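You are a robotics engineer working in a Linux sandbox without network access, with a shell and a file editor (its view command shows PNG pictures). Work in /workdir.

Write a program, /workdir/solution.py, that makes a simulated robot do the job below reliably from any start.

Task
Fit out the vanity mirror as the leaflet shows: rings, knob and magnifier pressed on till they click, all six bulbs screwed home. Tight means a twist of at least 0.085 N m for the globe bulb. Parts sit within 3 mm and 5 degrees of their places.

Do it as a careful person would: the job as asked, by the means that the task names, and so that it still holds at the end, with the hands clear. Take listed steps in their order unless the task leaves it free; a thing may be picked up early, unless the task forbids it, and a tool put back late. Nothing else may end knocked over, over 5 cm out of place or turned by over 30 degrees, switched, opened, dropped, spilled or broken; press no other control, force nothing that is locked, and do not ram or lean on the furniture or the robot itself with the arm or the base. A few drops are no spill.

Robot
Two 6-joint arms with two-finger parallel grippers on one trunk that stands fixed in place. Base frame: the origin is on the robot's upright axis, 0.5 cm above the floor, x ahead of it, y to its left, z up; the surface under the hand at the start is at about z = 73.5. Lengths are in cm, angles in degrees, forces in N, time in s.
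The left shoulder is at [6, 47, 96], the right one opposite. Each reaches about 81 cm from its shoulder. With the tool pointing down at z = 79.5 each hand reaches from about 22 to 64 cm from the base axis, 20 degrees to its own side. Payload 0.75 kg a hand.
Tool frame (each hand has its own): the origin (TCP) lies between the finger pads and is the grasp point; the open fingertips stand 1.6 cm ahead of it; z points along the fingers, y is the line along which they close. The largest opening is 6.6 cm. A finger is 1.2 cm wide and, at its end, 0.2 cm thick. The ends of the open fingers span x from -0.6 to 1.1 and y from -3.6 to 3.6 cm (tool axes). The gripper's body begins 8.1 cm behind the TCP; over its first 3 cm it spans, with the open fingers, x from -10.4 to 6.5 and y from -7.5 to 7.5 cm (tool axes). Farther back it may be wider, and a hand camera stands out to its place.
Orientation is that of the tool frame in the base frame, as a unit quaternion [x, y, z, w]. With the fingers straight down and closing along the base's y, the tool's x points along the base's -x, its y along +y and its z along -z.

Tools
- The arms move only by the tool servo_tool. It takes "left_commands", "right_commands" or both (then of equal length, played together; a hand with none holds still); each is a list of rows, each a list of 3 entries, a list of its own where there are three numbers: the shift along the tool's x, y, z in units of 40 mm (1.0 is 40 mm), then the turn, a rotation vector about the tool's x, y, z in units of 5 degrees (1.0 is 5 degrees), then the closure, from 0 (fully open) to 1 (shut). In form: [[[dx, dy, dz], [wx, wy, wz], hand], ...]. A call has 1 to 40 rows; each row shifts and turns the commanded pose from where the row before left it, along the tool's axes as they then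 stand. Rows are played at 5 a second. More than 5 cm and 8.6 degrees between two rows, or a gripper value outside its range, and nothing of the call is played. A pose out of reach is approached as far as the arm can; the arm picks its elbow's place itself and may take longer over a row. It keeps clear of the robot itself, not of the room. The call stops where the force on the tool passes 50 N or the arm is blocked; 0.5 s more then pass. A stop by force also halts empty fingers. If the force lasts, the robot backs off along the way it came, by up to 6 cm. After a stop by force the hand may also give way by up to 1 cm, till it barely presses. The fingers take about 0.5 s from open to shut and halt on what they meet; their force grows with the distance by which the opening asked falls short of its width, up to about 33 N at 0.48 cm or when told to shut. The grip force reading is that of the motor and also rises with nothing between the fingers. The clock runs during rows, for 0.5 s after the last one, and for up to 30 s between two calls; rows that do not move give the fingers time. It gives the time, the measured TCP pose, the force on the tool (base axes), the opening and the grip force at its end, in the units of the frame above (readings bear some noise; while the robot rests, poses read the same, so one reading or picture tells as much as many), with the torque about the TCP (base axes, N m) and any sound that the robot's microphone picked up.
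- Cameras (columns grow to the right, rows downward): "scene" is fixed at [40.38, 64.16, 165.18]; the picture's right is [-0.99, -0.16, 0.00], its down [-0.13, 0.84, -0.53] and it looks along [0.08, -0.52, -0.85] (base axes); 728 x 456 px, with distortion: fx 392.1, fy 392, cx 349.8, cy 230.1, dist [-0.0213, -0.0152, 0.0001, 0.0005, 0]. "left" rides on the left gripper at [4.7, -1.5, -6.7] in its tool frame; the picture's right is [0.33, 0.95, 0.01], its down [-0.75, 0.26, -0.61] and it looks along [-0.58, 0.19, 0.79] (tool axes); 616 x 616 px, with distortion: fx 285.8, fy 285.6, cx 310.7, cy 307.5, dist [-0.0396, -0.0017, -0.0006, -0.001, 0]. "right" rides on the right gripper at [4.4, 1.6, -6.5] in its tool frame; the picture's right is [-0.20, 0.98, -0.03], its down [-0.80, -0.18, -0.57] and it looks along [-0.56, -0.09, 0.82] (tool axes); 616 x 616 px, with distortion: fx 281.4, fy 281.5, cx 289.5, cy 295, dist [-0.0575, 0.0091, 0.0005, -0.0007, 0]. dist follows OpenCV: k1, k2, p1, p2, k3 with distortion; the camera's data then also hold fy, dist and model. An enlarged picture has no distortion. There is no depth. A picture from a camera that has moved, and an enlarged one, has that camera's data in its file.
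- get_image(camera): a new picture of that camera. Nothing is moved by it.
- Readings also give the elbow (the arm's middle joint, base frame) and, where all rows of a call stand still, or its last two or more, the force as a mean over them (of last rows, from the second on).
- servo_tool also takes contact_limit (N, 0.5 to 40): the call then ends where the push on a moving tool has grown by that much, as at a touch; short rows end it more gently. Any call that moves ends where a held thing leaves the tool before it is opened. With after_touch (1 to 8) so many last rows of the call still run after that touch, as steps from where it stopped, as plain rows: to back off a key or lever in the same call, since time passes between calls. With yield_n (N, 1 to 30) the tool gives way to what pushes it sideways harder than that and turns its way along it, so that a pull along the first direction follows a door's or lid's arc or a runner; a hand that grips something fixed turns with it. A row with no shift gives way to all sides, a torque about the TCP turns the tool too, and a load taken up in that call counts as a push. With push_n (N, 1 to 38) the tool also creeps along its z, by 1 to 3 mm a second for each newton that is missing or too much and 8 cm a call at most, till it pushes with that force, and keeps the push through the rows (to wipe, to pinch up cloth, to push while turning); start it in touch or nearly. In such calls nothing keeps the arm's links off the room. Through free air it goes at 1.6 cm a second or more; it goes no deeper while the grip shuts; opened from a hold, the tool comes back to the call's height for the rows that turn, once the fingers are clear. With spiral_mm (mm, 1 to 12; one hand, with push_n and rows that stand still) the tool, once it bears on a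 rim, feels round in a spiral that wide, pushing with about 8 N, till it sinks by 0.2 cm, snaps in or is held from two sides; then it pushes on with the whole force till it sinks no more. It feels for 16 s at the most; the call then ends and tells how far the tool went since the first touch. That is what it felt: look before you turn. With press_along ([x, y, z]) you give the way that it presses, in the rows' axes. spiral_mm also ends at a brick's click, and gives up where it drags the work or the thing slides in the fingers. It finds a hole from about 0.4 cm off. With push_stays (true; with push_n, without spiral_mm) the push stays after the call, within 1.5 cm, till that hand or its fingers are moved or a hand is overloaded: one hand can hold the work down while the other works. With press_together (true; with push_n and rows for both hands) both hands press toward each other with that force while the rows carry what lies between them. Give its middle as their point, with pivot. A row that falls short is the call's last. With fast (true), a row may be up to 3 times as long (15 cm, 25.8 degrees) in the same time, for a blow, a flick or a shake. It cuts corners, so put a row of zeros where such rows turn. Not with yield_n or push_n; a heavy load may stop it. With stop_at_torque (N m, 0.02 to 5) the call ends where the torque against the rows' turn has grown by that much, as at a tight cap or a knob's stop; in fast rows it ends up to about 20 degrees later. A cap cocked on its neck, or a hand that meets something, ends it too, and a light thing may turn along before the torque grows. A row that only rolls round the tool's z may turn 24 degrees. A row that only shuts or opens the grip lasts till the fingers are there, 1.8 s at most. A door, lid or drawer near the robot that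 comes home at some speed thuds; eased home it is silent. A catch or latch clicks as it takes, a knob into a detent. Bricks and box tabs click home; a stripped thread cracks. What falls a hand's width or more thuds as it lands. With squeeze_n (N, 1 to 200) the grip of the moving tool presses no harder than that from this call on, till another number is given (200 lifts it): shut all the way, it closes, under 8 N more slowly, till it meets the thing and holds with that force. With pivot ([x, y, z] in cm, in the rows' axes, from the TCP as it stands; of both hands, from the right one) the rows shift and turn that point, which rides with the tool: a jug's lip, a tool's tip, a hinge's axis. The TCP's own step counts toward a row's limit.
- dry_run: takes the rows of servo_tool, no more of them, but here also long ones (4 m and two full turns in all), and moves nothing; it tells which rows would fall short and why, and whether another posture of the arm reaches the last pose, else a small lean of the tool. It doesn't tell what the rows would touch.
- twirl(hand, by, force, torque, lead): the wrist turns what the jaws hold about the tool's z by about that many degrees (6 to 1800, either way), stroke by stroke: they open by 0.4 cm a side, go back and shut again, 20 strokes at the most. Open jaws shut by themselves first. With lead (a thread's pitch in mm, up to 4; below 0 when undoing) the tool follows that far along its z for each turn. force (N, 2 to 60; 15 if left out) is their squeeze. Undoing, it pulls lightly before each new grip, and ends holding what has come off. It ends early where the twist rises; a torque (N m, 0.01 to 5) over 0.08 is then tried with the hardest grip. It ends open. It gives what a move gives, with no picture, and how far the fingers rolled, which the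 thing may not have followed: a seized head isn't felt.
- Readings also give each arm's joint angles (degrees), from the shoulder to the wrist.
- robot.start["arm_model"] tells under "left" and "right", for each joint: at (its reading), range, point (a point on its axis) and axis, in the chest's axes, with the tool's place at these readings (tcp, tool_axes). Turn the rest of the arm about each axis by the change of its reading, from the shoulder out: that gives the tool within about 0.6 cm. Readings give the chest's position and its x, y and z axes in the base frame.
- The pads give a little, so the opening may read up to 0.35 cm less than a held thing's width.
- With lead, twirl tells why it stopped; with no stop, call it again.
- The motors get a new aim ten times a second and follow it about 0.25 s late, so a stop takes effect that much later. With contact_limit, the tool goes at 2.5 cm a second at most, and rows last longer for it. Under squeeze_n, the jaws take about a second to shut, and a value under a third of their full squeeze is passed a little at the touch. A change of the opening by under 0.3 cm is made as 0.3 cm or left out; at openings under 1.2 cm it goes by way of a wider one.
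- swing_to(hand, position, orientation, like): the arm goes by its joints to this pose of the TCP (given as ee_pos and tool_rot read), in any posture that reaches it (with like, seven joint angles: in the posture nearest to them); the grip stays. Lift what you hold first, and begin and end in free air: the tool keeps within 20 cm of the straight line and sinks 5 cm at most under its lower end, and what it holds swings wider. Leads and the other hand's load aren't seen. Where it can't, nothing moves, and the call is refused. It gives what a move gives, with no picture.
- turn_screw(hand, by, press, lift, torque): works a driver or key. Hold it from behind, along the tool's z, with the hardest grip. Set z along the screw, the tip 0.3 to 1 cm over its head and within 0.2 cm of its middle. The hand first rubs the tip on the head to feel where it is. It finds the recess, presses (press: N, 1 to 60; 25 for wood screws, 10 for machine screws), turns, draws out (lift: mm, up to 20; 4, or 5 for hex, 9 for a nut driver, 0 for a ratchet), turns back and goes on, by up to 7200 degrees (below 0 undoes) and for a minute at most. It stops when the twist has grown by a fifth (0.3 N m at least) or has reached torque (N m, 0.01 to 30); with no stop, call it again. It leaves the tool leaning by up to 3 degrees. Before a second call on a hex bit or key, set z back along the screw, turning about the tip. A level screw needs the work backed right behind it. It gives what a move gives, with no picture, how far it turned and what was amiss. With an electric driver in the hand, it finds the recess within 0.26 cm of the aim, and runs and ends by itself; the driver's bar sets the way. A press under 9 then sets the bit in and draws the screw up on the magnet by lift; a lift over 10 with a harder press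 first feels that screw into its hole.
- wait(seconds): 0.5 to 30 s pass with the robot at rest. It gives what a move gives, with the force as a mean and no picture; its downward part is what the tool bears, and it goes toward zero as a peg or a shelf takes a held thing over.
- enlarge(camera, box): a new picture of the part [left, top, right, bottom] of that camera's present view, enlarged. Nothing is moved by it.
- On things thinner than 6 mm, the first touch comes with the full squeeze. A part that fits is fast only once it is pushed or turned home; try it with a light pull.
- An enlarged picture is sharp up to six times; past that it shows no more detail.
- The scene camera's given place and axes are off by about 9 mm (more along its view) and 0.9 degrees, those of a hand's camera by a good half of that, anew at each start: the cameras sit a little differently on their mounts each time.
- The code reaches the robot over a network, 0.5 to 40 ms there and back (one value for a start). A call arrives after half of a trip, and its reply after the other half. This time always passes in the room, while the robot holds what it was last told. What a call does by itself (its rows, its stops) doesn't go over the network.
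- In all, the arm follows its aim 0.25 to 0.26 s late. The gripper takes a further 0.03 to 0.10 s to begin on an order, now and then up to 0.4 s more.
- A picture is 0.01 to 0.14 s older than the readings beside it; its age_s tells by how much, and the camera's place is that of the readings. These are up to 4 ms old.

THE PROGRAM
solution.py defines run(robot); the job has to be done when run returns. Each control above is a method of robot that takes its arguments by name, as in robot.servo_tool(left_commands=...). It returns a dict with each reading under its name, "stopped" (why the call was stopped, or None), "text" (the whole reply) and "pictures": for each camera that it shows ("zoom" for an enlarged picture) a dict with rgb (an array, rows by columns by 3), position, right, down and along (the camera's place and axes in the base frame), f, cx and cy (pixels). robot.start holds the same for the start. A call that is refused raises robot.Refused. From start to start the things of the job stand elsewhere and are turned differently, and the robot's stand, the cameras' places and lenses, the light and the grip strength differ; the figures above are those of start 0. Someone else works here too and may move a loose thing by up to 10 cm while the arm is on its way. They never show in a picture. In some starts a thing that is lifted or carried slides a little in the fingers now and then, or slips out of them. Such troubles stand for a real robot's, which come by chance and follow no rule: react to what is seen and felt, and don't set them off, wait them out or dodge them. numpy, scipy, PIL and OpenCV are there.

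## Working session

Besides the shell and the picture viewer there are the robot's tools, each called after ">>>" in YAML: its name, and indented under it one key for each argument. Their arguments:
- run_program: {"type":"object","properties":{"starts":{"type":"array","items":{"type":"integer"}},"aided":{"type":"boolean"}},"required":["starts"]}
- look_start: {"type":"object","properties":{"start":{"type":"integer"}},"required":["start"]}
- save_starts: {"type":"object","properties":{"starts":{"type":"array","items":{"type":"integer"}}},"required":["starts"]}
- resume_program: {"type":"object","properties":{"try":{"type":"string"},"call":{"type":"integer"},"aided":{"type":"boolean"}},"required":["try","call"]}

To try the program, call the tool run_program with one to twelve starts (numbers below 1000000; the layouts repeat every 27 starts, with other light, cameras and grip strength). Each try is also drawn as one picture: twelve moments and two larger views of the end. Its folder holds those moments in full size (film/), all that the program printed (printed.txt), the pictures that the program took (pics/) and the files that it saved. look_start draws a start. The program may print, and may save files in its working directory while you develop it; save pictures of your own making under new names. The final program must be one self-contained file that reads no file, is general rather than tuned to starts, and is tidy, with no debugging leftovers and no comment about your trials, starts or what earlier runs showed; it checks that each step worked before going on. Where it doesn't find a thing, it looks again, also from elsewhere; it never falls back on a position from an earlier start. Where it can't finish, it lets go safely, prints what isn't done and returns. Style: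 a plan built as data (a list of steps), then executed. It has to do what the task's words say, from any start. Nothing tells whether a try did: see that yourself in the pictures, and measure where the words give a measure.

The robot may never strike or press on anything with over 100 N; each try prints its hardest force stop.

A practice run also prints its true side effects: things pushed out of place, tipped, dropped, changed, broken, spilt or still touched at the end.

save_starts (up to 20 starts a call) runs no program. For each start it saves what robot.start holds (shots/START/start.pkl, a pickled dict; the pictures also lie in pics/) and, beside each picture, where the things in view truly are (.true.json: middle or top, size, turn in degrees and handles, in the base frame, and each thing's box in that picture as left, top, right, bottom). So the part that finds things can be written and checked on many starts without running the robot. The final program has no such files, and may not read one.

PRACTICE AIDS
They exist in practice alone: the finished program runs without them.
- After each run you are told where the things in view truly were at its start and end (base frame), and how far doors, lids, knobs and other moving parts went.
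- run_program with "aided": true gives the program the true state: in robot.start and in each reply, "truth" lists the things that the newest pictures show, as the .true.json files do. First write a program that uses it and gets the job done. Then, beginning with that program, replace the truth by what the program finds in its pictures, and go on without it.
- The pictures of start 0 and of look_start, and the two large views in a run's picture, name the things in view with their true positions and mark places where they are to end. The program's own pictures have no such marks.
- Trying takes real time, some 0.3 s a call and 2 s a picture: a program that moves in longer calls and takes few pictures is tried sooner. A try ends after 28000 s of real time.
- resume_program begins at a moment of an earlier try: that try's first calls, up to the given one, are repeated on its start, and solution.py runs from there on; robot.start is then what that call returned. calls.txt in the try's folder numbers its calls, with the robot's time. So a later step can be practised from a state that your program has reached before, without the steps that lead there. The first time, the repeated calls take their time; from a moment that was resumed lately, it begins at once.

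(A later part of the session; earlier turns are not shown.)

```bash
cd /workdir && cat src/d_calibration.py src/e_arm.py src/f_search.py
```

```text
# ---------------------------------------------------------------- calibration

class Calibration:
    """A Kalman filter over the mirror's place and over what each arm's readings miss: the joints' zero
    points, their sag, and how the tool and the shoulder sit."""

    ARM_SPREAD = [2.0] * 6 + [0.3] * 4 + [0.1] * 3 + [0.4] * 3 + [0.4] * 3 + [0.3] * 3
    SLOTS = {"left": slice(0, 22), "right": slice(22, 44), "mirror": slice(44, 48)}
    VIEW_NOISE = spread([0.025] * 3, [0.07] * 3)

    def __init__(self):
        self.state = np.zeros(48)
        self.covariance = spread(self.ARM_SPREAD, self.ARM_SPREAD, np.ones(4))

    def joint_errors(self, hand, q, state):
        values = state[self.SLOTS[hand]]
        angles = np.radians([q[..., 1] + ELBOW_OFFSET, q[..., 1] + q[..., 2] - 90.0, q[..., 3], q[..., 4]])
        (sin_lift, sin_pitch, sin_roll, sin_bend), (_, cos_pitch, cos_roll, cos_bend) = np.sin(angles), np.cos(angles)
        elbow_load = cos_pitch + 0.4 * (cos_pitch * cos_bend - sin_pitch * sin_bend * cos_roll)
        loads = [0.6 * (sin_lift + elbow_load), elbow_load, cos_pitch * sin_roll * sin_bend,
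                 cos_pitch * cos_bend * cos_roll - sin_pitch * sin_bend]
        return values[:6] + (np.stack(loads, -1) * values[6:10]) @ np.eye(6)[1:5]

    def mountings(self, hand, state):
        """How the tool sits on the wrist, and the arm on the trunk."""
        values = state[self.SLOTS[hand]]
        root, tilt = shoulder(hand), turn(values[19:22])
        return Pose(turn(values[13:16]), values[10:13]), Pose(tilt, root + values[16:19] - tilt @ root)

    def tool(self, hand, q, state=None):
        """Where the tool truly is at these joint readings."""
        state = self.state if state is None else state
        tool, base = self.mountings(hand, state)
        return base @ forward(hand, q + self.joint_errors(hand, q, state)) @ tool

    def joints(self, hand, pose):
        """The joint readings at which the tool truly has this pose; NaN if out of reach."""
        tool, base = self.mountings(hand, self.state)
        q = inverse(hand, base.inverse() @ pose @ tool.inverse())
        return q - self.joint_errors(hand, q, self.state)

    def mirror(self, state=None):
        values = (self.state if state is None else state)[self.SLOTS["mirror"]]
        return upright(values[:3], values[3])

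    def place_mirror(self, pose, deviations):
        slots = self.SLOTS["mirror"]
        self.state[slots] = np.r_[pose.p, heading(pose.R[:, 0])]
        self.covariance[slots, :] = self.covariance[:, slots] = 0.0
        self.covariance[slots, slots] = spread(deviations)

    def loosen_mirror(self, shift, yaw):
        slots = self.SLOTS["mirror"]
        self.covariance[slots, slots] += spread(shift, shift, 0.0, yaw)

    def slopes(self, hand, q):
        """How the mirror, as seen from the tool, moves with each value of the state."""
        tool, mirror = self.tool(hand, q), self.mirror()
        return np.array([mirror.step_to(tool @ self.tool(hand, q, nudged).inverse() @ self.mirror(nudged))
                         for nudged in self.state + 1e-3 * np.eye(48)]).T * 1e3

    def expectation(self, hand, q):
        """The covariance of the mirror's pose in a picture taken at these readings."""
        slopes = self.slopes(hand, q)
        return slopes @ self.covariance @ slopes.T + self.view_noise(hand, q)

    def view_noise(self, hand, q):
        lever = np.eye(6)
        lever[:3, 3:] = np.radians(np.cross(np.eye(3), self.mirror().p - self.tool(hand, q).p)).T
        return lever @ self.VIEW_NOISE @ lever.T

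    def learn(self, hand, q, fit):
        """Takes in a fit of the mirror to a picture whose camera was placed by the present state."""
        seen = self.tool(hand, q).inverse() @ fit.pose
        noise, before = 4.0 * fit.covariance + self.view_noise(hand, q), self.state.copy()
        for _ in range(2):
            slopes = self.slopes(hand, q)
            miss = self.mirror().step_to(self.tool(hand, q) @ seen) + slopes @ (self.state - before)
            gain = np.linalg.solve(slopes @ self.covariance @ slopes.T + noise, slopes @ self.covariance).T
            self.state = before + gain @ miss
        self.covariance = self.covariance - gain @ slopes @ self.covariance
        self.covariance = 0.5 * (self.covariance + self.covariance.T)


# ---------------------------------------------------------------- arms

LOWEST = np.array([-170.0, -100.0, 21.0, -160.0, 10.0, -171.0])
HIGHEST = np.array([170.0, 69.5, 150.0, 160.0, 121.0, 171.0])
EASY_MARGINS = np.array([10.0, 3.0, 12.0, 30.0, 25.0, 12.0])
FOLDED, HOME, STRETCHED = np.array([[0.0, -15.0, 120.0, 0.0, 77.0, 0.0], [0.0, 2.0, 103.0, 0.0, 75.0, 0.0],
                                    [0.0, 35.0, 54.0, 0.0, 91.0, 0.0]])
WAIST, TWIST = np.eye(6)[[0, 5]]


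def refined(hand, q, tool, turn_spread):
    """Joint readings made finer by a reading of the tool's pose."""
    weights = 1.0 / np.square([0.01] * 3 + [turn_spread] * 3)
    slopes, stiffness = jacobian(hand, q), np.eye(6) / 0.04 ** 2
    pull = slopes.T * weights
    return q + np.linalg.solve(pull @ slopes + stiffness, pull @ forward(hand, q).step_to(tool))


def closure_for(opening):
    return float(np.clip(1.0 - opening / FULL_OPENING, 0.0, 1.0))


def camera_pose(picture):
    left, _, right = np.linalg.svd(np.array([picture["right"], picture["down"], picture["along"]], float).T)
    return Pose(left @ right, np.array(picture["position"], float))


class Arm:
    """One arm, led along paths of joint angles. A soft joint trails its command by its friction, so each
    joint's command leads it by as much as it was last found to need in that direction."""

    STIFFNESS = np.array([4.0, 4.5, 4.0, 2.0, 2.5, 0.3])
    USUAL_LEADS = np.array([[0.15, -0.2, 0.0, 0.2, 0.2, 0.1], [-0.15, -2.2, -0.65, -0.2, -0.35, -0.1]])
    NEGLIGIBLE = np.array([0.015, 0.015, 0.025, 0.05, 0.05, 0.1])

    def __init__(self, robot, hand, calibration):
        self.robot, self.hand, self.calibration = robot, hand, calibration
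        self.closure, self.clicks, self.palette, self.load = 0.0, 0, None, None
        self.read(robot.start)
        self.q = np.delete(robot.start["arm_model"][hand]["at"], 2).astype(float)
        self.command, self.way, self.leads = self.q.copy(), -np.ones(6), self.USUAL_LEADS.copy()
        self.given_mount = forward(hand, self.q).inverse() @ camera_pose(robot.start["pictures"][hand])
        self.mount = self.given_mount

    def read(self, reply):
        def reading(name):
            return np.array(reply[f"{self.hand}_{name}"], float)

        tool = Pose(Rotation.from_quat(reading("tool_rot")).as_matrix(), reading("ee_pos"))
        self.q = refined(self.hand, np.delete(reading("joint angles"), 2), tool, 0.05)
        self.force = reading("mean force" if f"{self.hand}_mean force" in reply else "wrist_force")
        self.torque, self.opening = reading("torque"), float(reading("grip_width"))
        self.stopped = reply.get("stopped")
        self.clicks += any(sound in str(reply.get("heard")) for sound in ("snap", "click"))

    @property
    def pose(self):
        return self.calibration.tool(self.hand, self.q)

    def carried(self):
        """The load, which is kept in the tool's frame, as it stands in the room."""
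        return self.load and replace(self.load, pose=self.pose @ self.load.pose)

    def strain(self, poses):
        """How near its limits the arm is at each of these true tool poses; infinite beyond them."""
        q = self.calibration.joints(self.hand, poses)
        room = np.minimum(q - LOWEST, HIGHEST - q)
        cost = 3.0 * np.sum(ramp(room, EASY_MARGINS, 0.0) ** 2, axis=-1) + (q[..., 3] / 110.0) ** 2
        return np.where(np.all(room >= 0.0, axis=-1), cost, np.inf)

    def joints(self, pose):
        """The joint readings for a true tool pose."""
        q = self.calibration.joints(self.hand, pose)
        if not np.all((q > LOWEST - 4.0) & (q < HIGHEST + 4.0)):
            raise Trouble(f"the {self.hand} arm cannot reach that far")
        return q

    def jump(self, goal):
        """Swings to these joint readings by the robot's own means, which also makes its command known."""
        tool = forward(self.hand, goal)
        self.read(self.robot.swing_to(hand=self.hand, position=list(tool.p), like=list(np.insert(goal, 2, 0.0)),
                                      orientation=list(Rotation.from_matrix(tool.R).as_quat())))
        self.command = np.array(goal, float)

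    def send(self, commands, **options):
        """Plays commanded joint angles, one row for each; a step too long for a row is split."""
        rows, ends, before = [], [], self.command
        for command in commands:
            step = forward(self.hand, before).step_to(forward(self.hand, command))
            pieces = int(max(norm(step[:3]) / 4.5, norm(step[3:]) / 7.8)) + 1
            for end in segment(before, command, pieces + 1)[1:]:
                shift = forward(self.hand, before).inverse() @ forward(self.hand, end)
                rows.append([list(shift.p / 4.0), list(turn_of(shift.R) / 5.0), self.closure])
                ends.append(end)
                before = end
        for first in range(0, len(rows), 40):
            self.read(self.robot.servo_tool(**{f"{self.hand}_commands": rows[first:first + 40]}, **options))
            self.command = ends[first:first + 40][-1]
            if self.stopped:
                self.command = self.q.copy()
                return False
        return True

    def lead(self):
        return np.where(self.way > 0.0, self.leads[0], self.leads[1])

    def follow(self, path, free=True, **options):
        """Moves through these joint readings and tells whether it got through unstopped. In free air it
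        learns the leads."""
        start, reached, command, commands = self.q, self.q, self.command, []
        for q in path:
            moving = (np.abs(q - reached) > self.NEGLIGIBLE) | (self.way * (q - reached) > 0.0) & (reached != start)
            self.way = np.where(moving, np.sign(q - reached), self.way)
            reached = np.where(moving, q, reached)
            command = np.where(moving, reached + self.lead(), command)
            commands.append(command)
        if not self.send(commands, **options):
            return False
        if free:
            slid = self.way * (self.q - start) > 0.3
            self.leads += slid * (self.command - self.q - self.lead()) * np.where(self.way == [[1.0], [-1.0]], 0.6, 0.2)
        return True

    def move(self, path):
        """Follows a path through free air."""
        if not self.follow(path):
            raise Trouble(f"the {self.hand} arm was stopped: {self.stopped}")

    def arc(self, start, goal):
        """The joint readings along the even way between two postures."""
        length = norm(forward(self.hand, goal).p - forward(self.hand, start).p)
        return list(segment(start, goal, int(max(length / 3.2, np.abs(goal - start).max() / 6.0)) + 2)[1:])

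    def swing(self, goal):
        self.move(self.arc(self.q, goal) + [goal])

    def line(self, goal, pace):
        """The joint readings along the straight way to a pose, easing out at the end."""
        start = self.pose
        step = start.step_to(goal)
        count = int(max(norm(step[:3]) / pace, norm(step[3:]) / 5.0)) + 1
        shares = np.r_[np.arange(1, count) / count, 1.0 - 0.5 / count, 1.0 - 0.2 / count, 1.0, 1.0]
        return [self.joints(start.nudged(share * step)) for share in shares]

    def glide(self, goal, pace=1.5):
        self.move(self.line(goal, pace))

    def raised(self, pose, by):
        """The pose lifted by as much of this as the arm can."""
        lifts = np.linspace(0.0, by, 12)
        return pose.shifted(Z * max([0.0] + [h for h in lifts if np.isfinite(self.strain(pose.shifted(Z * h)))]))

    def rise(self, by):
        self.glide(self.raised(self.pose, by), 2.0)

    def grip(self, opening, squeeze=200):
        self.closure = closure_for(opening)
        self.send([self.command] * (3 if squeeze == 200 else 6), squeeze_n=squeeze)

    def roll(self, stages, squeeze):
        """Takes each stage in turn: sets the fingers to its opening, then rolls about the tool's z by its angle."""
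        rows = []
        for opening, angle in stages:
            waits = 0 if closure_for(opening) == self.closure else 2 if opening else 5
            count, self.closure = int(abs(angle) / 22.0) + 1, closure_for(opening)
            for step in [0.0] * waits + [angle / count] * count + [0.0]:
                rows.append([[0.0, 0.0, 0.0], [0.0, 0.0, step / 5.0], self.closure])
            self.command = self.command + TWIST * SIDE[self.hand] * angle
        for first in range(0, len(rows), 40):
            self.read(self.robot.servo_tool(**{f"{self.hand}_commands": rows[first:first + 40]}, squeeze_n=squeeze))
            if self.stopped:
                self.command = self.q.copy()
                raise Trouble(f"the {self.hand} arm was stopped: {self.stopped}")

    def bear_down(self, point, force):
        """The change of the command that adds this force at a point which rests on something."""
        _, points, axes = links(self.hand, self.q)
        return np.cross(axes, point - points) @ force / 100.0 / self.STIFFNESS

    def look(self, box=None):
        """A picture from the hand's camera, or an enlarged part of it."""
        if box is None:
            picture = self.robot.get_image(camera=self.hand)["pictures"][self.hand]
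        else:
            picture = self.robot.enlarge(camera=self.hand, box=box)["pictures"]["zoom"]
        self.q = refined(self.hand, self.q, camera_pose(picture) @ self.given_mount.inverse(), 0.02)
        view = HandView(picture, self)
        view.place()
        return view

    def look_closely(self, view, point, radius):
        """An enlarged picture of what lies around this point of the view."""
        half = np.clip(radius * view.pixels_per_cm(point), 55.0, 250.0)
        middle = np.clip(view.project(point), half, view.size - half)
        return self.look([int(edge) for edge in np.r_[middle - half, middle + half]])

    def find_mount(self, views):
        """Learns from the open fingers' outline how the camera truly sits on the hand."""
        view, tool = copy.copy(views[0]), upright(np.zeros(3))
        view.image = np.max([other.image for other in views], axis=0)
        view.pose, view.covered = self.given_mount, np.zeros_like(view.covered)
        start = best_shift(view, open_fingers, tool, view.pose.R.T[:2], 1.3, 3.0, np.arange(-1.8, 1.9, 0.3))
        fit = fit_pose(view, open_fingers, tool, spread([0.6] * 3, [0.3] * 3), (12, 8, 5, 3, 2), start)
        self.mount = fit.pose.inverse() @ self.given_mount
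        return fit.support


class HandView(View):
    """A picture from a hand's camera, which can be placed anew when more is known of the arm."""

    def __init__(self, picture, arm):
        super().__init__(picture)
        self.arm, self.q, self.opening = arm, arm.q, arm.opening

    def place(self):
        tool = self.arm.calibration.tool(self.arm.hand, self.q)
        self.pose = tool @ self.arm.mount
        self.covered[:] = 0
        cover_fingers(self, tool, self.opening)


# ---------------------------------------------------------------- searching the table

CELL, CHART_CORNER, CHART_SIZE = 0.5, np.array([10.0, -75.0]), (190, 300)
CHART = CHART_CORNER + CELL * np.stack(np.indices(CHART_SIZE), -1)
USUAL_TABLE = 74.0

# Rectangles (left, near, right, far, weight) in a thing's own frame; each is laid over those before it.
MIRROR_PATCHES = [(-18.0, -16.5, 18.0, 16.5, -1.0), (-15.0, -13.5, 15.0, 13.5, 1.0), (-8.3, -6.4, 8.3, 12.2, -0.3)]
RACK_PATCHES = [(-8.0, -11.5, 8.0, 11.5, -1.0), (-6.2, -9.7, 6.2, 9.7, 1.0)]
LEAFLET_PATCHES = [(-4.0, -25.0, 2.0, 25.0, -1.0), (0.0, -21.0, 4.0, 21.0, 1.0)]


def chart_points(height):
    return np.dstack([CHART, np.broadcast_to(height, CHART_SIZE)])


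def look_up(view, points, farthest=75.0):
    """The colours at these points, and whether the view shows them from near enough."""
    uv = view.project(points)
    near = (view.depth(points) > 1.0) & (np.linalg.norm(points - view.pose.p, axis=-1) < farthest)
    return view.sample(uv), view.shows(uv) & near


def colours_at(views, points):
    sights = [look_up(view, points, 55.0) for view in views]
    return np.concatenate([colours[shown] for colours, shown in sights])


class Palette:
    """How one camera shows the green table and the mirror's white frame."""

    def __init__(self, views):
        colours = colours_at(views, chart_points(USUAL_TABLE))
        colours = colours[colours[:, 1] > 40.0]
        greenness = colours[:, 1] / (colours[:, 0] + 1.0)
        self.table = np.median(colours[greenness > np.percentile(greenness, 70)], axis=0)
        self.white = self.table * [2.2, 1.8, 2.0]

    def tones(self, colours):
        """How green these colours are, the table being 1, and how much yellower and lighter than white."""
        red, green, blue = np.moveaxis(np.log((colours + 8.0) / (self.white + 8.0)), -1, 0)
        table = np.log((self.table + 8.0) / (self.white + 8.0))
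        return (green - red) / max(table[1] - table[0], 0.08), red - blue, green


def greenish(green, yellow, light):
    return ramp(green, 0.35, 0.65) * ramp(light, -1.7, -1.4)


def whitish(green, yellow, light):
    return ramp(green, 0.65, 0.4) * ramp(yellow, 0.45, 0.3) * ramp(light, -0.5, -0.25)


def golden(green, yellow, light):
    return ramp(green, 0.0, -0.4) * ramp(yellow, 0.15, 0.3)


def gleaming(green, yellow, light):
    return np.maximum(golden(green, yellow, light), ramp(green, 0.65, 0.4) * ramp(light, -0.3, -0.1))


def black(green, yellow, light):
    return ramp(green, 0.9, 0.6) * ramp(yellow, 0.45, 0.3) * ramp(light, -0.55, -0.85)


def shaded(green, yellow, light):
    return ramp(light, -0.25, -0.5)


def glassy(green, yellow, light):
    return ramp(green, 0.65, 0.4) * ramp(yellow, 0.5, 0.35)


def chart_of(views, height, likeness):
    """A plan of the level at this height: 1 where the views show the likeness, -1 where they don't."""
    total, count = np.zeros(CHART_SIZE), np.zeros(CHART_SIZE)
    for view in views:
        colours, shown = look_up(view, chart_points(height))
        total += shown * (2.0 * likeness(*view.arm.palette.tones(colours)) - 1.0)
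        count += shown
    return total / np.maximum(count, 1.0)


def best_place(chart, patches, yaws, height):
    """The upright pose at which the patches match the chart best, and how well, up to 1."""
    half = int(np.linalg.norm(np.abs(patches[0][:4]).reshape(2, 2).max(0)) / CELL) + 2
    offsets = CELL * (np.stack(np.indices((2 * half + 1,) * 2), -1) - half)
    best = (None, -1.0)
    for yaw in yaws:
        local, kernel = offsets @ turn(Z * yaw)[:2, :2], np.zeros(offsets.shape[:2])
        for *corners, weight in patches:
            kernel[np.all((local >= corners[:2]) & (local <= corners[2:]), axis=-1)] = weight
        match = cv2.filter2D(chart, -1, kernel / np.abs(kernel).sum(), borderType=cv2.BORDER_CONSTANT)
        if match.max() > best[1]:
            best = (upright([*CHART.reshape(-1, 2)[match.argmax()], height], yaw), match.max())
    return best


def search_mirror(view, shape, height, covariance):
    """The best fit of the mirror anywhere in the view."""
    place, _ = best_place(chart_of([view], height, whitish), MIRROR_PATCHES, range(0, 360, 6), height)
    starts = [place @ upright(np.zeros(3), yaw) for yaw in (0.0, 90.0, 180.0, 270.0)]
    fits = [fit_pose(view, shape, start, covariance, (24, 18, 14, 10, 8, 6, 4, 3, 2, 2)) for start in starts]
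    return max(fits, key=lambda fit: fit.support)


# ---------------------------------------------------------------- kinds of parts

RAYS = circle(1.0, 0.0, 12)


def disc_probes(kind, places, eye):
    """For an upright round part at each place: pairs of points just inside and just outside its outline,
    and a point on its near wall."""
    beyond = (places - eye)[:, :2] @ RAYS[:, :2].T > 0.0
    return (places[:, None] + (kind.radius - 0.45) * RAYS + Z * kind.height,
            places[:, None] + (kind.radius + 0.6) * RAYS + Z * kind.height * beyond[..., None],
            places + kind.radius * units((eye - places) * [1, 1, 0]) + Z * kind.height / 2.0)


def ring_probes(kind, places, eye):
    return *disc_probes(kind, places, eye)[:2], places + Z * kind.height


def wall_probes(kind, places, eye):
    """Points on the near wall, each paired with one on the top and one beyond the wall's mirror image."""
    rays = (spin(Z, np.linspace(-65.0, 65.0, 7)) @ units((eye - places) * [1, 1, 0]).T).transpose(2, 0, 1)
    wall, top = places[:, None] + kind.radius * rays + Z * kind.height / 2.0, places + Z * kind.height
    return np.tile(wall, (1, 2, 1)), np.hstack([top[:, None] + (kind.radius - 0.9) * rays, wall - 2.2 * Z + 0.5 * rays]), top


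def globe_probes(kind, places, eye):
    across = np.cross(places - eye, X)
    rays = RAYS[:, :2] @ units(np.stack([across, np.cross(places - eye, across)], 1))
    return places[:, None] + (kind.radius - 0.6) * rays, places[:, None] + (kind.radius + 0.6) * rays, places


@dataclass(frozen=True, eq=False)
class Kind:
    """`lying`, `entering` and `resting` are the heights of the part's frame: over the table, and over the
    mirror as it meets its peg or socket and when it has slid on."""
    name: str
    radius: float
    height: float
    body: np.ndarray
    contours: object
    probes: object
    likenesses: tuple
    lying: float
    entering: float
    resting: float
    squeeze: float

    @property
    def opening(self):
        return min(2.0 * self.radius + 1.2, FULL_OPENING)

    def fills(self, opening):
        return -0.65 < opening - 2.0 * self.radius < 0.2


MAGNIFIER = Kind("magnifier", 2.7, 1.5, MAGNIFIER_BODY, magnifier_contours, wall_probes, (black, glassy), 0.0, 1.0, 0.1, 200)
KNOB = Kind("knob", 1.3, 1.8, KNOB_BODY, knob_contours, disc_probes, (black, black), 0.0, 1.0, 0.1, 200)
RING = Kind("ring", 1.9, 1.3, RING_BODY, ring_contours, ring_probes, (gleaming, shaded), 0.0, 1.6, 0.1, 200)
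BULB = Kind("bulb", GLOBE_RADIUS, 2.0, GLOBE, bulb_contours, globe_probes, (whitish, whitish), 2.0, 6.1, 5.45, 14)
PARTS = ((MAGNIFIER, 1), (KNOB, 1), (RING, len(SOCKETS)), (BULB, len(SOCKETS)))
LYING_TILT, PROPPED_TILT, SCREWED_HOME, THREAD_PITCH = 78.0, 102.0, 4.58, 0.282


def evidence_of(kind, views, support, searched):
    """For each searched cell of the chart, how much the views look as if such a part lay there."""
    places = chart_points(support + kind.lying)[searched]
    total, count = np.zeros(CHART_SIZE), np.full(CHART_SIZE, 0.15)
    for view in views:
        inner, outer, mark = kind.probes(kind, places, view.pose.p)
        (inside, shown), tones = look_up(view, inner, 65.0), view.arm.palette.tones
        likeness = kind.likenesses[0](*tones(inside)) * shown
        likeness *= 0.4 + 0.6 * kind.likenesses[1](*tones(look_up(view, mark)[0]))[:, None]
        likely, score = likeness.mean(1) > 0.2, np.zeros(len(places))
        edge = np.tanh(np.linalg.norm(inside[likely] - look_up(view, outer[likely])[0], axis=-1) / 30.0)
        score[likely] = np.sum(likeness[likely] * edge, axis=1) / shown[likely].sum(1)
        scores, weights = np.zeros(CHART_SIZE), np.zeros(CHART_SIZE)
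        scores[searched] = score
        weights[searched] = ramp(shown.mean(1), 0.7, 1.0) * (35.0 / np.linalg.norm(places - view.pose.p, axis=1)) ** 2
        total += weights * 0.5 * (scores + cv2.dilate(scores, np.ones((3, 3))))
        count += weights
    return total / count


def bulb_at(position, top_heading, tilt):
    rotation = spin(Z, top_heading) @ spin(Y, tilt)
    return Pose(rotation, position + np.zeros(rotation.shape[:-1]))


def base_scores(view, poses):
    """How well the view shows a bulb's base at each of these poses: by its edges, and by the table it hides."""
    axis = poses(segment(-2.3 * Z, -4.0 * Z, 6))
    colours, shown = look_up(view, axis)
    green = np.mean(shown * greenish(*view.arm.palette.tones(colours)), axis=1)
    gap = max(1.5, 0.12 * view.pixels_per_cm(poses.p[0]))
    edges = [contrast(view, base_contours, poses[k], np.zeros((1, 3)), gap)[0] for k in range(len(poses.p))]
    return np.array(edges) - 0.3 * green


def globe_centre(views, position):
    """Where the views' lines of sight to the globe near this position meet."""
    weights, sums = np.eye(3) * 0.01, position * 0.01
    for view in views:
        start = best_shift(view, globe_contours, upright(position), view.pose.R.T[:2], 1.4, 1.5)
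        fit = fit_pose(view, globe_contours, start, spread([0.8] * 3, [0.1] * 3), (3, 2, 2))
        ray = unit(fit.pose.p - view.pose.p)
        weight = (np.eye(3) - 0.9 * np.outer(ray, ray)) * fit.support ** 4
        weights, sums = weights + weight, sums + weight @ fit.pose.p
    return np.linalg.solve(weights, sums)
```

```bash
cd /workdir && cat src/g_bench.py src/h_routes.py
```

```text
# ---------------------------------------------------------------- the bench

PLATFORM = np.transpose(combinations((-20.0, 19.5), (-62.0, 62.0), (83.5,)))
RACK_TOP = np.transpose(combinations((-6.3, 6.3), (-9.8, 9.8), (2.1,)))
# The leaflet's frame lies in the middle of its front foot; it leans back along x.
LEAFLET_LAYERS = [np.transpose(combinations((0.365 * (top - 2.0) - 0.8, 21.0), (-22.0, 22.0), (top,)))
                  for top in np.arange(2.0, 29.0, 2.0)]
SWEEP = ([FOLDED + WAIST * waist for waist in (0.0, 30.0, 60.0)]
         + [STRETCHED + WAIST * waist for waist in (60.0, 45.0, 30.0, 15.0, 0.0)])


@dataclass(eq=False)
class Part:
    kind: Kind
    pose: Pose

    def solids(self):
        if self.kind is not BULB:
            return [self.pose(self.kind.body)]
        return [self.pose.p + circle(radius, height, 24) for radius, height in ((2.0, 0.9), (1.75, 1.5), (1.3, 2.0))]

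    def base(self):
        return [self.pose(NECK), self.pose(THREAD)] if self.kind is BULB else []

    def outside(self):
        return [self.pose(self.kind.body)] + self.base()


@dataclass(eq=False)
class Step:
    """One part to be fitted: `placed` once it is on its peg or socket, `done` once it is fast."""
    kind: Kind
    seat: np.ndarray
    placed: bool = False
    done: bool = False


def cells_of(points, cell=CELL):
    return np.round((np.asarray(points)[..., :2] - CHART_CORNER) / cell).astype(np.int32)


def paint(chart, points, value, cell=CELL):
    """Fills the convex outline of these points in a chart."""
    cv2.fillConvexPoly(chart, cv2.convexHull(cells_of(points, cell)[:, ::-1].copy()), float(value))


def disc(radius):
    return cv2.getStructuringElement(cv2.MORPH_ELLIPSE, (2 * round(radius) + 1,) * 2)


class Terrain:
    """The height of everything on the table, widened by each of some margins."""

    FINE, MARGINS, PRICES = CELL / 2.0, (0.25, 0.75, 1.25, 2.0), (np.inf, 6.0, 2.0, 0.7)

    def __init__(self, table, solids):
        heights = np.full(2 * np.array(CHART_SIZE), table, np.float32)
        for points in sorted(solids, key=lambda points: points[:, 2].max()):
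            paint(heights, points, points[:, 2].max(), self.FINE)
        self.layers = np.dstack([cv2.dilate(heights, disc(margin / self.FINE)) for margin in self.MARGINS])

    def gaps(self, points):
        """How far each point is above each layer."""
        cells = np.clip(cells_of(points, self.FINE), 0, np.array(self.layers.shape[:2]) - 1)
        return points[..., 2:] - self.layers[cells[..., 0], cells[..., 1]]

    def cramp(self, tools, opening):
        """A price for how near the gripper comes to things at each tool pose; infinite if it would touch."""
        near = np.any(self.gaps(tools(finger_points(opening))) < 0.0, axis=-2)
        near |= np.any(self.gaps(tools(GRIPPER_BODY)) < self.MARGINS, axis=-2)
        return np.where(near, self.PRICES, 0.0).max(-1)

    def hazard(self, way):
        """A price for how near to things a body passes, given its points at each stage of its way."""
        return np.sum(np.maximum(1.5 - self.gaps(way).min(1), 0.0) @ [10.0, 3.0, 1.0, 0.5])


class Bench:
    """The two arms and what they have seen of the table."""

    def __init__(self, robot):
        self.calibration = Calibration()
        self.arms = [Arm(robot, hand, self.calibration) for hand in SIDE]
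        self.plan, self.loose = [], []
        self.rack = self.leaflet = self.on_table = None

    @property
    def mirror(self):
        return self.calibration.mirror()

    @property
    def table(self):
        return self.mirror.p[2] - PLATE_HEIGHT

    def mounted(self, plan=None):
        return [Part(step.kind, self.mirror @ upright(step.seat + Z * self.height_of(step)))
                for step in plan or self.plan if step.placed]

    @staticmethod
    def height_of(step):
        return SCREWED_HOME if step.kind is BULB and step.done else step.kind.resting

    def terrain(self, without=None, plan=None):
        things = [self.mirror(SOCKET_BODY + socket) for socket in SOCKETS]
        things += [self.mirror(peg + circle(0.5, PEG_HEIGHT)) for peg in (THIN_PEG, THICK_PEG)]
        for part in self.loose + self.mounted(plan):
            things += part.base() + (part.solids() if part is not without else [])
        things += [self.rack(RACK_TOP)] if self.rack else []
        things += [self.leaflet(layer) for layer in LEAFLET_LAYERS] if self.leaflet else []
        return Terrain(self.table, [PLATFORM, self.mirror(PLATE_TOP)] + [points + Z * 0.2 for points in things])

    def supports(self):
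        """A chart of the heights on which a part can lie."""
        heights = np.full(CHART_SIZE, self.table)
        for points in ([self.rack(RACK_TOP)] if self.rack else []) + [self.mirror(PLATE_TOP)]:
            paint(heights, points, points[0, 2])
        return heights

    # ------------------------------------------------------------ following the mirror

    def mirror_contours(self, view, pose):
        contours = plate_contours(view, pose)
        placed = [step for step in self.plan if step.placed]
        for socket in SOCKETS:
            if not any(step.seat is socket for step in placed):
                contours += outline(view, pose, SOCKET_BODY + socket, BLUE)
        for step in placed:
            if step.kind is not BULB:
                contours += outline(view, pose, step.kind.body + step.seat, BLUE)
        return contours

    def hide(self, view, held=None):
        """Places a view and marks in it what stands in front of the mirror."""
        view.place()
        for part in self.loose + self.mounted():
            if part.kind is BULB:
                view.cover(part.pose(GLOBE), 4)
                view.cover(part.pose(np.r_[NECK, THREAD]) if part in self.loose else part.pose(NECK))
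        if held is not None:
            for points in held.outside():
                view.cover(points, 6)

    def follow_mirror(self, view, held=None):
        """Fits the mirror to a view, searching ever more widely, and learns from it. Tells whether it was found."""
        self.hide(view, held)
        expected, shape = self.mirror, self.mirror_contours
        doubt = self.calibration.expectation(view.arm.hand, view.q)
        deviation = math.sqrt(doubt[0, 0] + doubt[1, 1])
        loose = 9.0 * doubt + spread(1.0, 1.0, 0.0, 0.0, 0.0, 4.0)
        start = best_shift(view, shape, expected, [X, Y], np.clip(3.0 * deviation, 0.3, 2.5))
        fit = fit_pose(view, shape, expected, 9.0 * doubt, (8, 6, 4, 3, 2, 2), start)
        if fit.support < 0.75:
            starts = [best_shift(view, shape, expected @ upright(np.zeros(3), yaw), [X, Y], 2.0, 3.0) for yaw in (0, -3, 3)]
            fits = [fit_pose(view, shape, expected, loose, (18, 14, 10, 8, 6, 4, 3, 2, 2), start) for start in starts]
            fit = max(fits + [fit], key=lambda other: other.support + 0.1 * (other is fit))
        if fit.support < 0.6:
            fit = search_mirror(view, shape, expected.p[2], loose)
            fit.support *= fit.matches > 150
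        if fit.support < 0.6 or fit.matches < 40:
            return False
        miss = expected.step_to(fit.pose)
        self.calibration.loosen_mirror(2.0 * max(norm(miss[:2]) - 3.0 * deviation, 0.0),
                                       2.0 * max(abs(miss[5]) - 3.0 * math.sqrt(doubt[5, 5]), 0.0))
        self.calibration.learn(view.arm.hand, view.q, fit)
        view.place()
        return True

    def faces_mirror(self, view):
        return look_up(view, self.mirror(box_points((-13.0, 13.0), (-11.0, 11.0), (0.0, 0.0))), 55.0)[1].mean() > 0.5

    # ------------------------------------------------------------ looking over the table

    def sweep(self, arm):
        views = []
        for posture in SWEEP:
            arm.swing(posture)
            views.append(arm.look())
        arm.swing(HOME)
        return views

    def get_to_know(self):
        """Finds the mirror, calibrates each arm on it and takes stock of the table."""
        views = []
        for arm in self.arms:
            arm.jump(HOME)
        for arm in self.arms:
            own = self.sweep(arm)
            if arm.find_mount(own) < 0.5:
                raise Trouble(f"the {arm.hand} camera does not show its fingers")
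            for view in own:
                view.place()
            arm.palette = Palette(own)
            views += own
        self.find_mirror(views)
        for arm in self.arms:
            for back, height, lean, roll in ((14.0, 13.0, 0.0, 50.0), (14.0, 13.0, 0.0, -50.0), (8.0, 12.0, 30.0, 0.0)):
                toward = outward(arm.hand, self.mirror.p)
                pose = leaning(upright(self.mirror.p, toward)([-back, 0.0, height]), toward, lean, roll)
                if np.isfinite(arm.strain(pose)):
                    arm.swing(arm.joints(pose))
                    self.follow_mirror(arm.look())
            arm.swing(HOME)
        self.take_stock(views)

    def find_mirror(self, views):
        height, fits = USUAL_TABLE + PLATE_HEIGHT, []
        for view in views:
            view.place()
            fits.append(search_mirror(view, self.mirror_contours, height, spread([1.5] * 3, [4.0] * 3)))
        merits = [fit.matches * (fit.support > 0.7) for fit in fits]
        if max(merits) < 120:
            raise Trouble("the mirror is nowhere to be seen")
        best = fits[np.argmax(merits)].pose
        self.calibration.place_mirror(upright([*best.p[:2], height], heading(best.R[:, 0])), [3.0, 3.0, 0.8, 6.0])
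        for k in np.argsort(merits)[::-1]:
            if merits[k] >= 120:
                self.follow_mirror(views[k])

    def survey(self):
        """Looks over the whole table again, starting with both arms at home."""
        self.loose, views = [], [view for arm in self.arms for view in self.sweep(arm)]
        self.calibration.loosen_mirror(0.3, 1.0)
        for view in views:
            if self.faces_mirror(view):
                self.follow_mirror(view)
        self.take_stock(views)

    def take_stock(self, views):
        """Finds the table's outline, the leaflet, the rack and the parts that are still loose."""
        self.loose = []
        for view in views:
            self.hide(view)
        for arm in self.arms:
            frame = self.mirror(np.concatenate([segment([x, -12.5, 0.0], [x, 12.5, 0.0], 20) for x in (-14.2, 14.2)]))
            whites = colours_at([view for view in views if view.arm is arm], frame)
            arm.palette.white = np.median(whites, axis=0) if len(whites) > 10 else arm.palette.white
        self.rack, green = self.find_rack(views), chart_of(views, self.table, greenish) > 0.3
        _, labels, stats, _ = cv2.connectedComponentsWithStats(cv2.morphologyEx(np.uint8(green), cv2.MORPH_OPEN, disc(2)))
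        large = 1 + np.flatnonzero(stats[1:, cv2.CC_STAT_AREA] > 600)
        self.on_table = np.zeros(CHART_SIZE, np.uint8)
        paint(self.on_table, np.r_[CHART[np.isin(labels, large)], self.mirror(PLATE_TOP)[:, :2]], 1)
        self.leaflet = self.find_leaflet(views)
        searched = cv2.dilate(self.on_table, disc(2))
        for points in [self.mirror(seat + circle(2.0, 0.0)) for seat in SOCKETS] + [p.solids()[0] for p in self.mounted()]:
            paint(searched, points, 0)
        for view in views:
            self.hide(view)
            if self.leaflet:
                view.cover(self.leaflet(np.r_[LEAFLET_LAYERS[0] * [1, 1, 0] + X, LEAFLET_LAYERS[-1][:2]]))
        self.find_parts(views, searched > 0)

    def find_rack(self, views):
        place, match = best_place(chart_of(views, self.table + 2.1, golden), RACK_PATCHES, range(0, 180, 2), self.table)
        return place if match > 0.5 else None

    def find_leaflet(self, views):
        for view in views:
            for points in [self.mirror(np.r_[PLATE_TOP, PLATE_TOP - Z * PLATE_HEIGHT])]:
                view.cover(points, 5)
        chart = -chart_of(views, self.table, greenish) * cv2.erode(self.on_table, disc(3))
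        place, match = best_place(chart, LEAFLET_PATCHES, range(-40, 41, 2), self.table)
        return place if match > 0.3 else None

    def find_parts(self, views, searched):
        """Takes the likeliest place of any kind of part that is still wanted, again and again."""
        wanted = {kind: count - sum(part.kind is kind for part in self.mounted()) for kind, count in PARTS}
        supports = self.supports()
        evidence = {kind: evidence_of(kind, views, supports, searched) * np.where(supports > self.table, 0.8, 1.0)
                    for kind in wanted if wanted[kind]}
        self.evidence = evidence  # DEV
        while any(wanted.values()):
            kind = max((kind for kind in wanted if wanted[kind]), key=lambda kind: evidence[kind].max())
            cell = np.unravel_index(evidence[kind].argmax(), CHART_SIZE)
            if evidence[kind][cell] < 0.35:
                break
            pose = upright(np.r_[CHART[cell], supports[cell] + kind.lying])
            self.loose.append(Part(kind, self.lie_of_bulb(views, pose.p) if kind is BULB else pose))
            self.loose[-1].ev = evidence[kind][cell]  # DEV
            for other, chart in evidence.items():
                paint(chart, pose(circle(0.85 * (kind.radius + other.radius), 0.0)), 0.0)

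    def support_under(self, points):
        return self.supports()[tuple(np.clip(cells_of(points), 0, np.array(CHART_SIZE) - 1).T)]

    def lie_of_bulb(self, views, position, before=None):
        """The pose of a bulb whose globe is about here, by where the nearest views show its base."""
        views = [view for view in views if look_up(view, position + circle(2.5, 0.0, 12))[1].mean() > 0.7]
        views = sorted(views, key=lambda view: norm(view.pose.p - position))[:5]
        if before is None:
            position = globe_centre(views, globe_centre(views, position))
        floor = self.support_under(position)
        if self.table < floor < self.mirror.p[2] and position[2] - floor > 2.55:
            return upright(position)
        headings, tilts = combinations(range(0, 360, 8), (LYING_TILT, PROPPED_TILT))
        poses = bulb_at(position, headings, tilts)
        propped = self.support_under(poses(-3.3 * Z)) > position[2] - 1.0
        scores = -0.1 * (propped != (tilts == PROPPED_TILT))
        if before is not None:
            scores += 0.25 * (poses.R[:, :, 2] @ before.R[:, 2] > 0.97)
        for view in views:
            centre = fit_pose(view, globe_contours, upright(position), spread([0.3] * 3, [0.1] * 3), (5, 3, 2)).pose.p
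            scores += base_scores(view, poses.shifted(centre - position)) / len(views)
        return poses[scores.argmax()]


# ---------------------------------------------------------------- choosing holds and routes

LEANS, YAWS = (0, 10, 20, 30, 38, 45, 52), np.arange(0.0, 360.0, 15.0)
TIP_CORNERS = np.array([[-0.095, 0.0, TIP_AHEAD], [0.945, 0.0, TIP_AHEAD]])
GLOBE_IN_HAND = np.array([0.35, 0.0, 0.3])
ON_THE_GLASS = np.transpose(combinations((-3.5, 0.0, 3.5), (-1.5, 3.0, 7.5), (0.0,)))
RELAY_PRICE, DETOUR_PRICE = 12.0, 40.0


@dataclass
class Move:
    """An arm takes a part by `hold`, its tool pose in the part's frame, to a seat or to the pose `relay`."""
    cost: float
    arm: Arm
    part: Part
    hold: Pose
    relay: Pose = None


def anchored(rotations, own_point, position):
    """The tool poses with these rotations that have a point of their own at this position."""
    return Pose(rotations, position - (rotations @ own_point[..., None])[..., 0])


def hovering(tools):
    return tools.shifted(1.5 * Z - 3.5 * tools.R[..., 2])


def lean_of(tools):
    return np.degrees(np.arccos(np.clip(-tools.R[..., 2, 2], -1.0, 1.0)))


def holds_on(kind, pose):
    """The tool poses that grip a part which lies like this, in the part's frame."""
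    if kind is BULB:
        rotations = leaning(pose.p, *combinations(YAWS, LEANS, range(0, 360, 20))).R
        holds = pose.inverse() @ anchored(rotations, GLOBE_IN_HAND, pose.p)
        return holds[np.abs(holds.R[:, 2, 1]) < 0.7]
    towards, leans = combinations(YAWS, (-30, -15) + LEANS)
    holds = anchored(leaning(pose.p, towards, leans).R, [0.42, 0.0, 1.2] + 0.004 * leans[:, None] * X, np.zeros(3))
    return holds.shifted(Z * (0.2 * kind.height - holds(TIP_CORNERS)[..., 2:].min(1)))


def efforts(arm, tools, opening, terrain):
    """How awkward it is to come down to each of these tool poses; infinite where it can't be done."""
    leans = lean_of(tools)
    costs = np.where(leans < 66.0, arm.strain(tools) + (leans / 35.0) ** 2 + 6.0 * ramp(leans, 45.0, 66.0) ** 2, np.inf)
    for more in (lambda poses: 0.3 * arm.strain(poses.shifted(6.0 * Z)), lambda poses: terrain.cramp(poses, opening),
                 lambda poses: 0.5 * terrain.cramp(hovering(poses), FULL_OPENING)):
        usable = np.isfinite(costs)
        costs[usable] += more(tools[usable])
    return costs


def some_usable(holds, costs, count):
    """The cheapest of the holds, and others spread evenly over all that are usable."""
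    order = np.argsort(costs)[:np.isfinite(costs).sum()]
    chosen = order[np.unique((np.linspace(0.0, 0.999, count) ** 2 * len(order)).astype(int))] if len(order) else order
    return holds[chosen], costs[chosen]


class Router:
    """Finds the easiest way to bring a part to a step's seat: straight, or by laying it down once between."""

    def __init__(self, bench, step):
        self.bench, self.kind, self.terrain = bench, step.kind, bench.terrain()
        self.seats = upright(bench.mirror(step.seat) + Z * step.kind.resting, YAWS)

    def seating(self, arm, holds, slack=0.0):
        """The effort of seating the part by each hold, for each yaw. A bulb's base has to face the camera."""
        base = -holds.R[:, 2]
        fitting = (base[:, 0] > 0.55 - slack) & (np.abs(base[:, 1]) < 0.35 + slack) | (self.kind is not BULB)
        costs = np.full((len(base), len(YAWS)), np.inf)
        costs[fitting] = efforts(arm, self.seats @ holds[fitting][:, None], self.kind.opening, self.terrain)
        return costs

    def lying_at(self, place):
        position, yaws = place + Z * self.kind.lying, YAWS[::2]
        return bulb_at(position, yaws, LYING_TILT) if self.kind is BULB else upright(position, yaws)

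    def free_places(self):
        bench = self.bench
        bare = (self.terrain.layers[::2, ::2, 0] < bench.table + 0.1) & (bench.on_table > 0)
        free = cv2.erode(np.uint8(bare), disc(6.5 / CELL))[::6, ::6] > 0
        places = [place for place in chart_points(bench.table)[::6, ::6][free]
                  if 25.0 < min(radius(hand, place) for hand in SIDE) < 58.0]
        return places[::len(places) // 24 + 1] + [place for place in bench.mirror(ON_THE_GLASS)
                                                  if all(norm(flat(part.pose.p - place)) > 9.0 for part in bench.loose)]

    def best_move(self):
        picks, moves = [], []
        for part in self.bench.loose:
            if part.kind is self.kind:
                holds, terrain = holds_on(self.kind, part.pose), self.bench.terrain(without=part)
                for arm in self.bench.arms:
                    costs = efforts(arm, part.pose @ holds, self.kind.opening, terrain)
                    if np.isfinite(costs).any():
                        picks.append((arm, part, holds[np.isfinite(costs)], costs[np.isfinite(costs)]))
        if not picks:
            raise Trouble(f"no {self.kind.name} lies within reach")
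        for arm, part, holds, costs in picks:
            costs = costs + self.seating(arm, holds).min(1)
            moves.append(Move(costs.min(), arm, part, holds[costs.argmin()]))
        if min(move.cost for move in moves) > RELAY_PRICE + 4.0:
            onward = self.onward()
            for arm, part, holds, costs in sorted(picks, key=lambda pick: pick[3].min())[:4]:
                moves += self.relays(arm, part, *some_usable(holds, costs, 100), onward)
        move = min(moves, key=lambda move: move.cost)
        if not np.isfinite(move.cost):
            raise Trouble(f"there is no way to bring a {self.kind.name} to its place")
        return move

    def onward(self):
        """For each free place, the ways in which the part can lie there and the effort from there to its seat."""
        holds, onward = holds_on(self.kind, self.lying_at(np.zeros(3))[0]), []
        usable = [(arm, *some_usable(holds, self.seating(arm, holds).min(1), 120)) for arm in self.bench.arms]
        for place in self.free_places():
            poses = self.lying_at(place)
            costs = np.full(len(poses.p), DETOUR_PRICE + 0.3 * norm(place - self.seats.p[0]))
            for arm, own, seating in usable:
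                picking = efforts(arm, poses[:, None] @ own, self.kind.opening, self.terrain)
                costs = np.minimum(costs, np.min(picking + seating, axis=1, initial=np.inf))
            onward.append((poses, costs))
        return onward

    def relays(self, arm, part, holds, picking, onward):
        moves = []
        for poses, rest in onward:
            costs = picking + efforts(arm, poses[:, None] @ holds, self.kind.opening, self.terrain) + rest[:, None]
            lie, hold = np.unravel_index(costs.argmin(), costs.shape)
            moves.append(Move(costs.min() + RELAY_PRICE, arm, part, holds[hold], poses[lie]))
        return moves

    def resting_place(self, arm):
        """The pose in which the arm can lay down most easily what it carries."""
        lies = [self.lying_at(place) for place in self.free_places()]
        hold = arm.load.pose.inverse()
        spins = upright(np.zeros(3), YAWS[::2])
        poses = [poses[:, None] @ spins for poses in lies]
        costs = np.array([efforts(arm, pose @ hold, self.kind.opening, self.terrain) for pose in poses])
        if not np.isfinite(costs).any():
            raise Trouble(f"there is no room to lay the {self.kind.name} down")
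        place, *lie = np.unravel_index(costs.argmin(), costs.shape)
        return poses[place][tuple(lie)]
```

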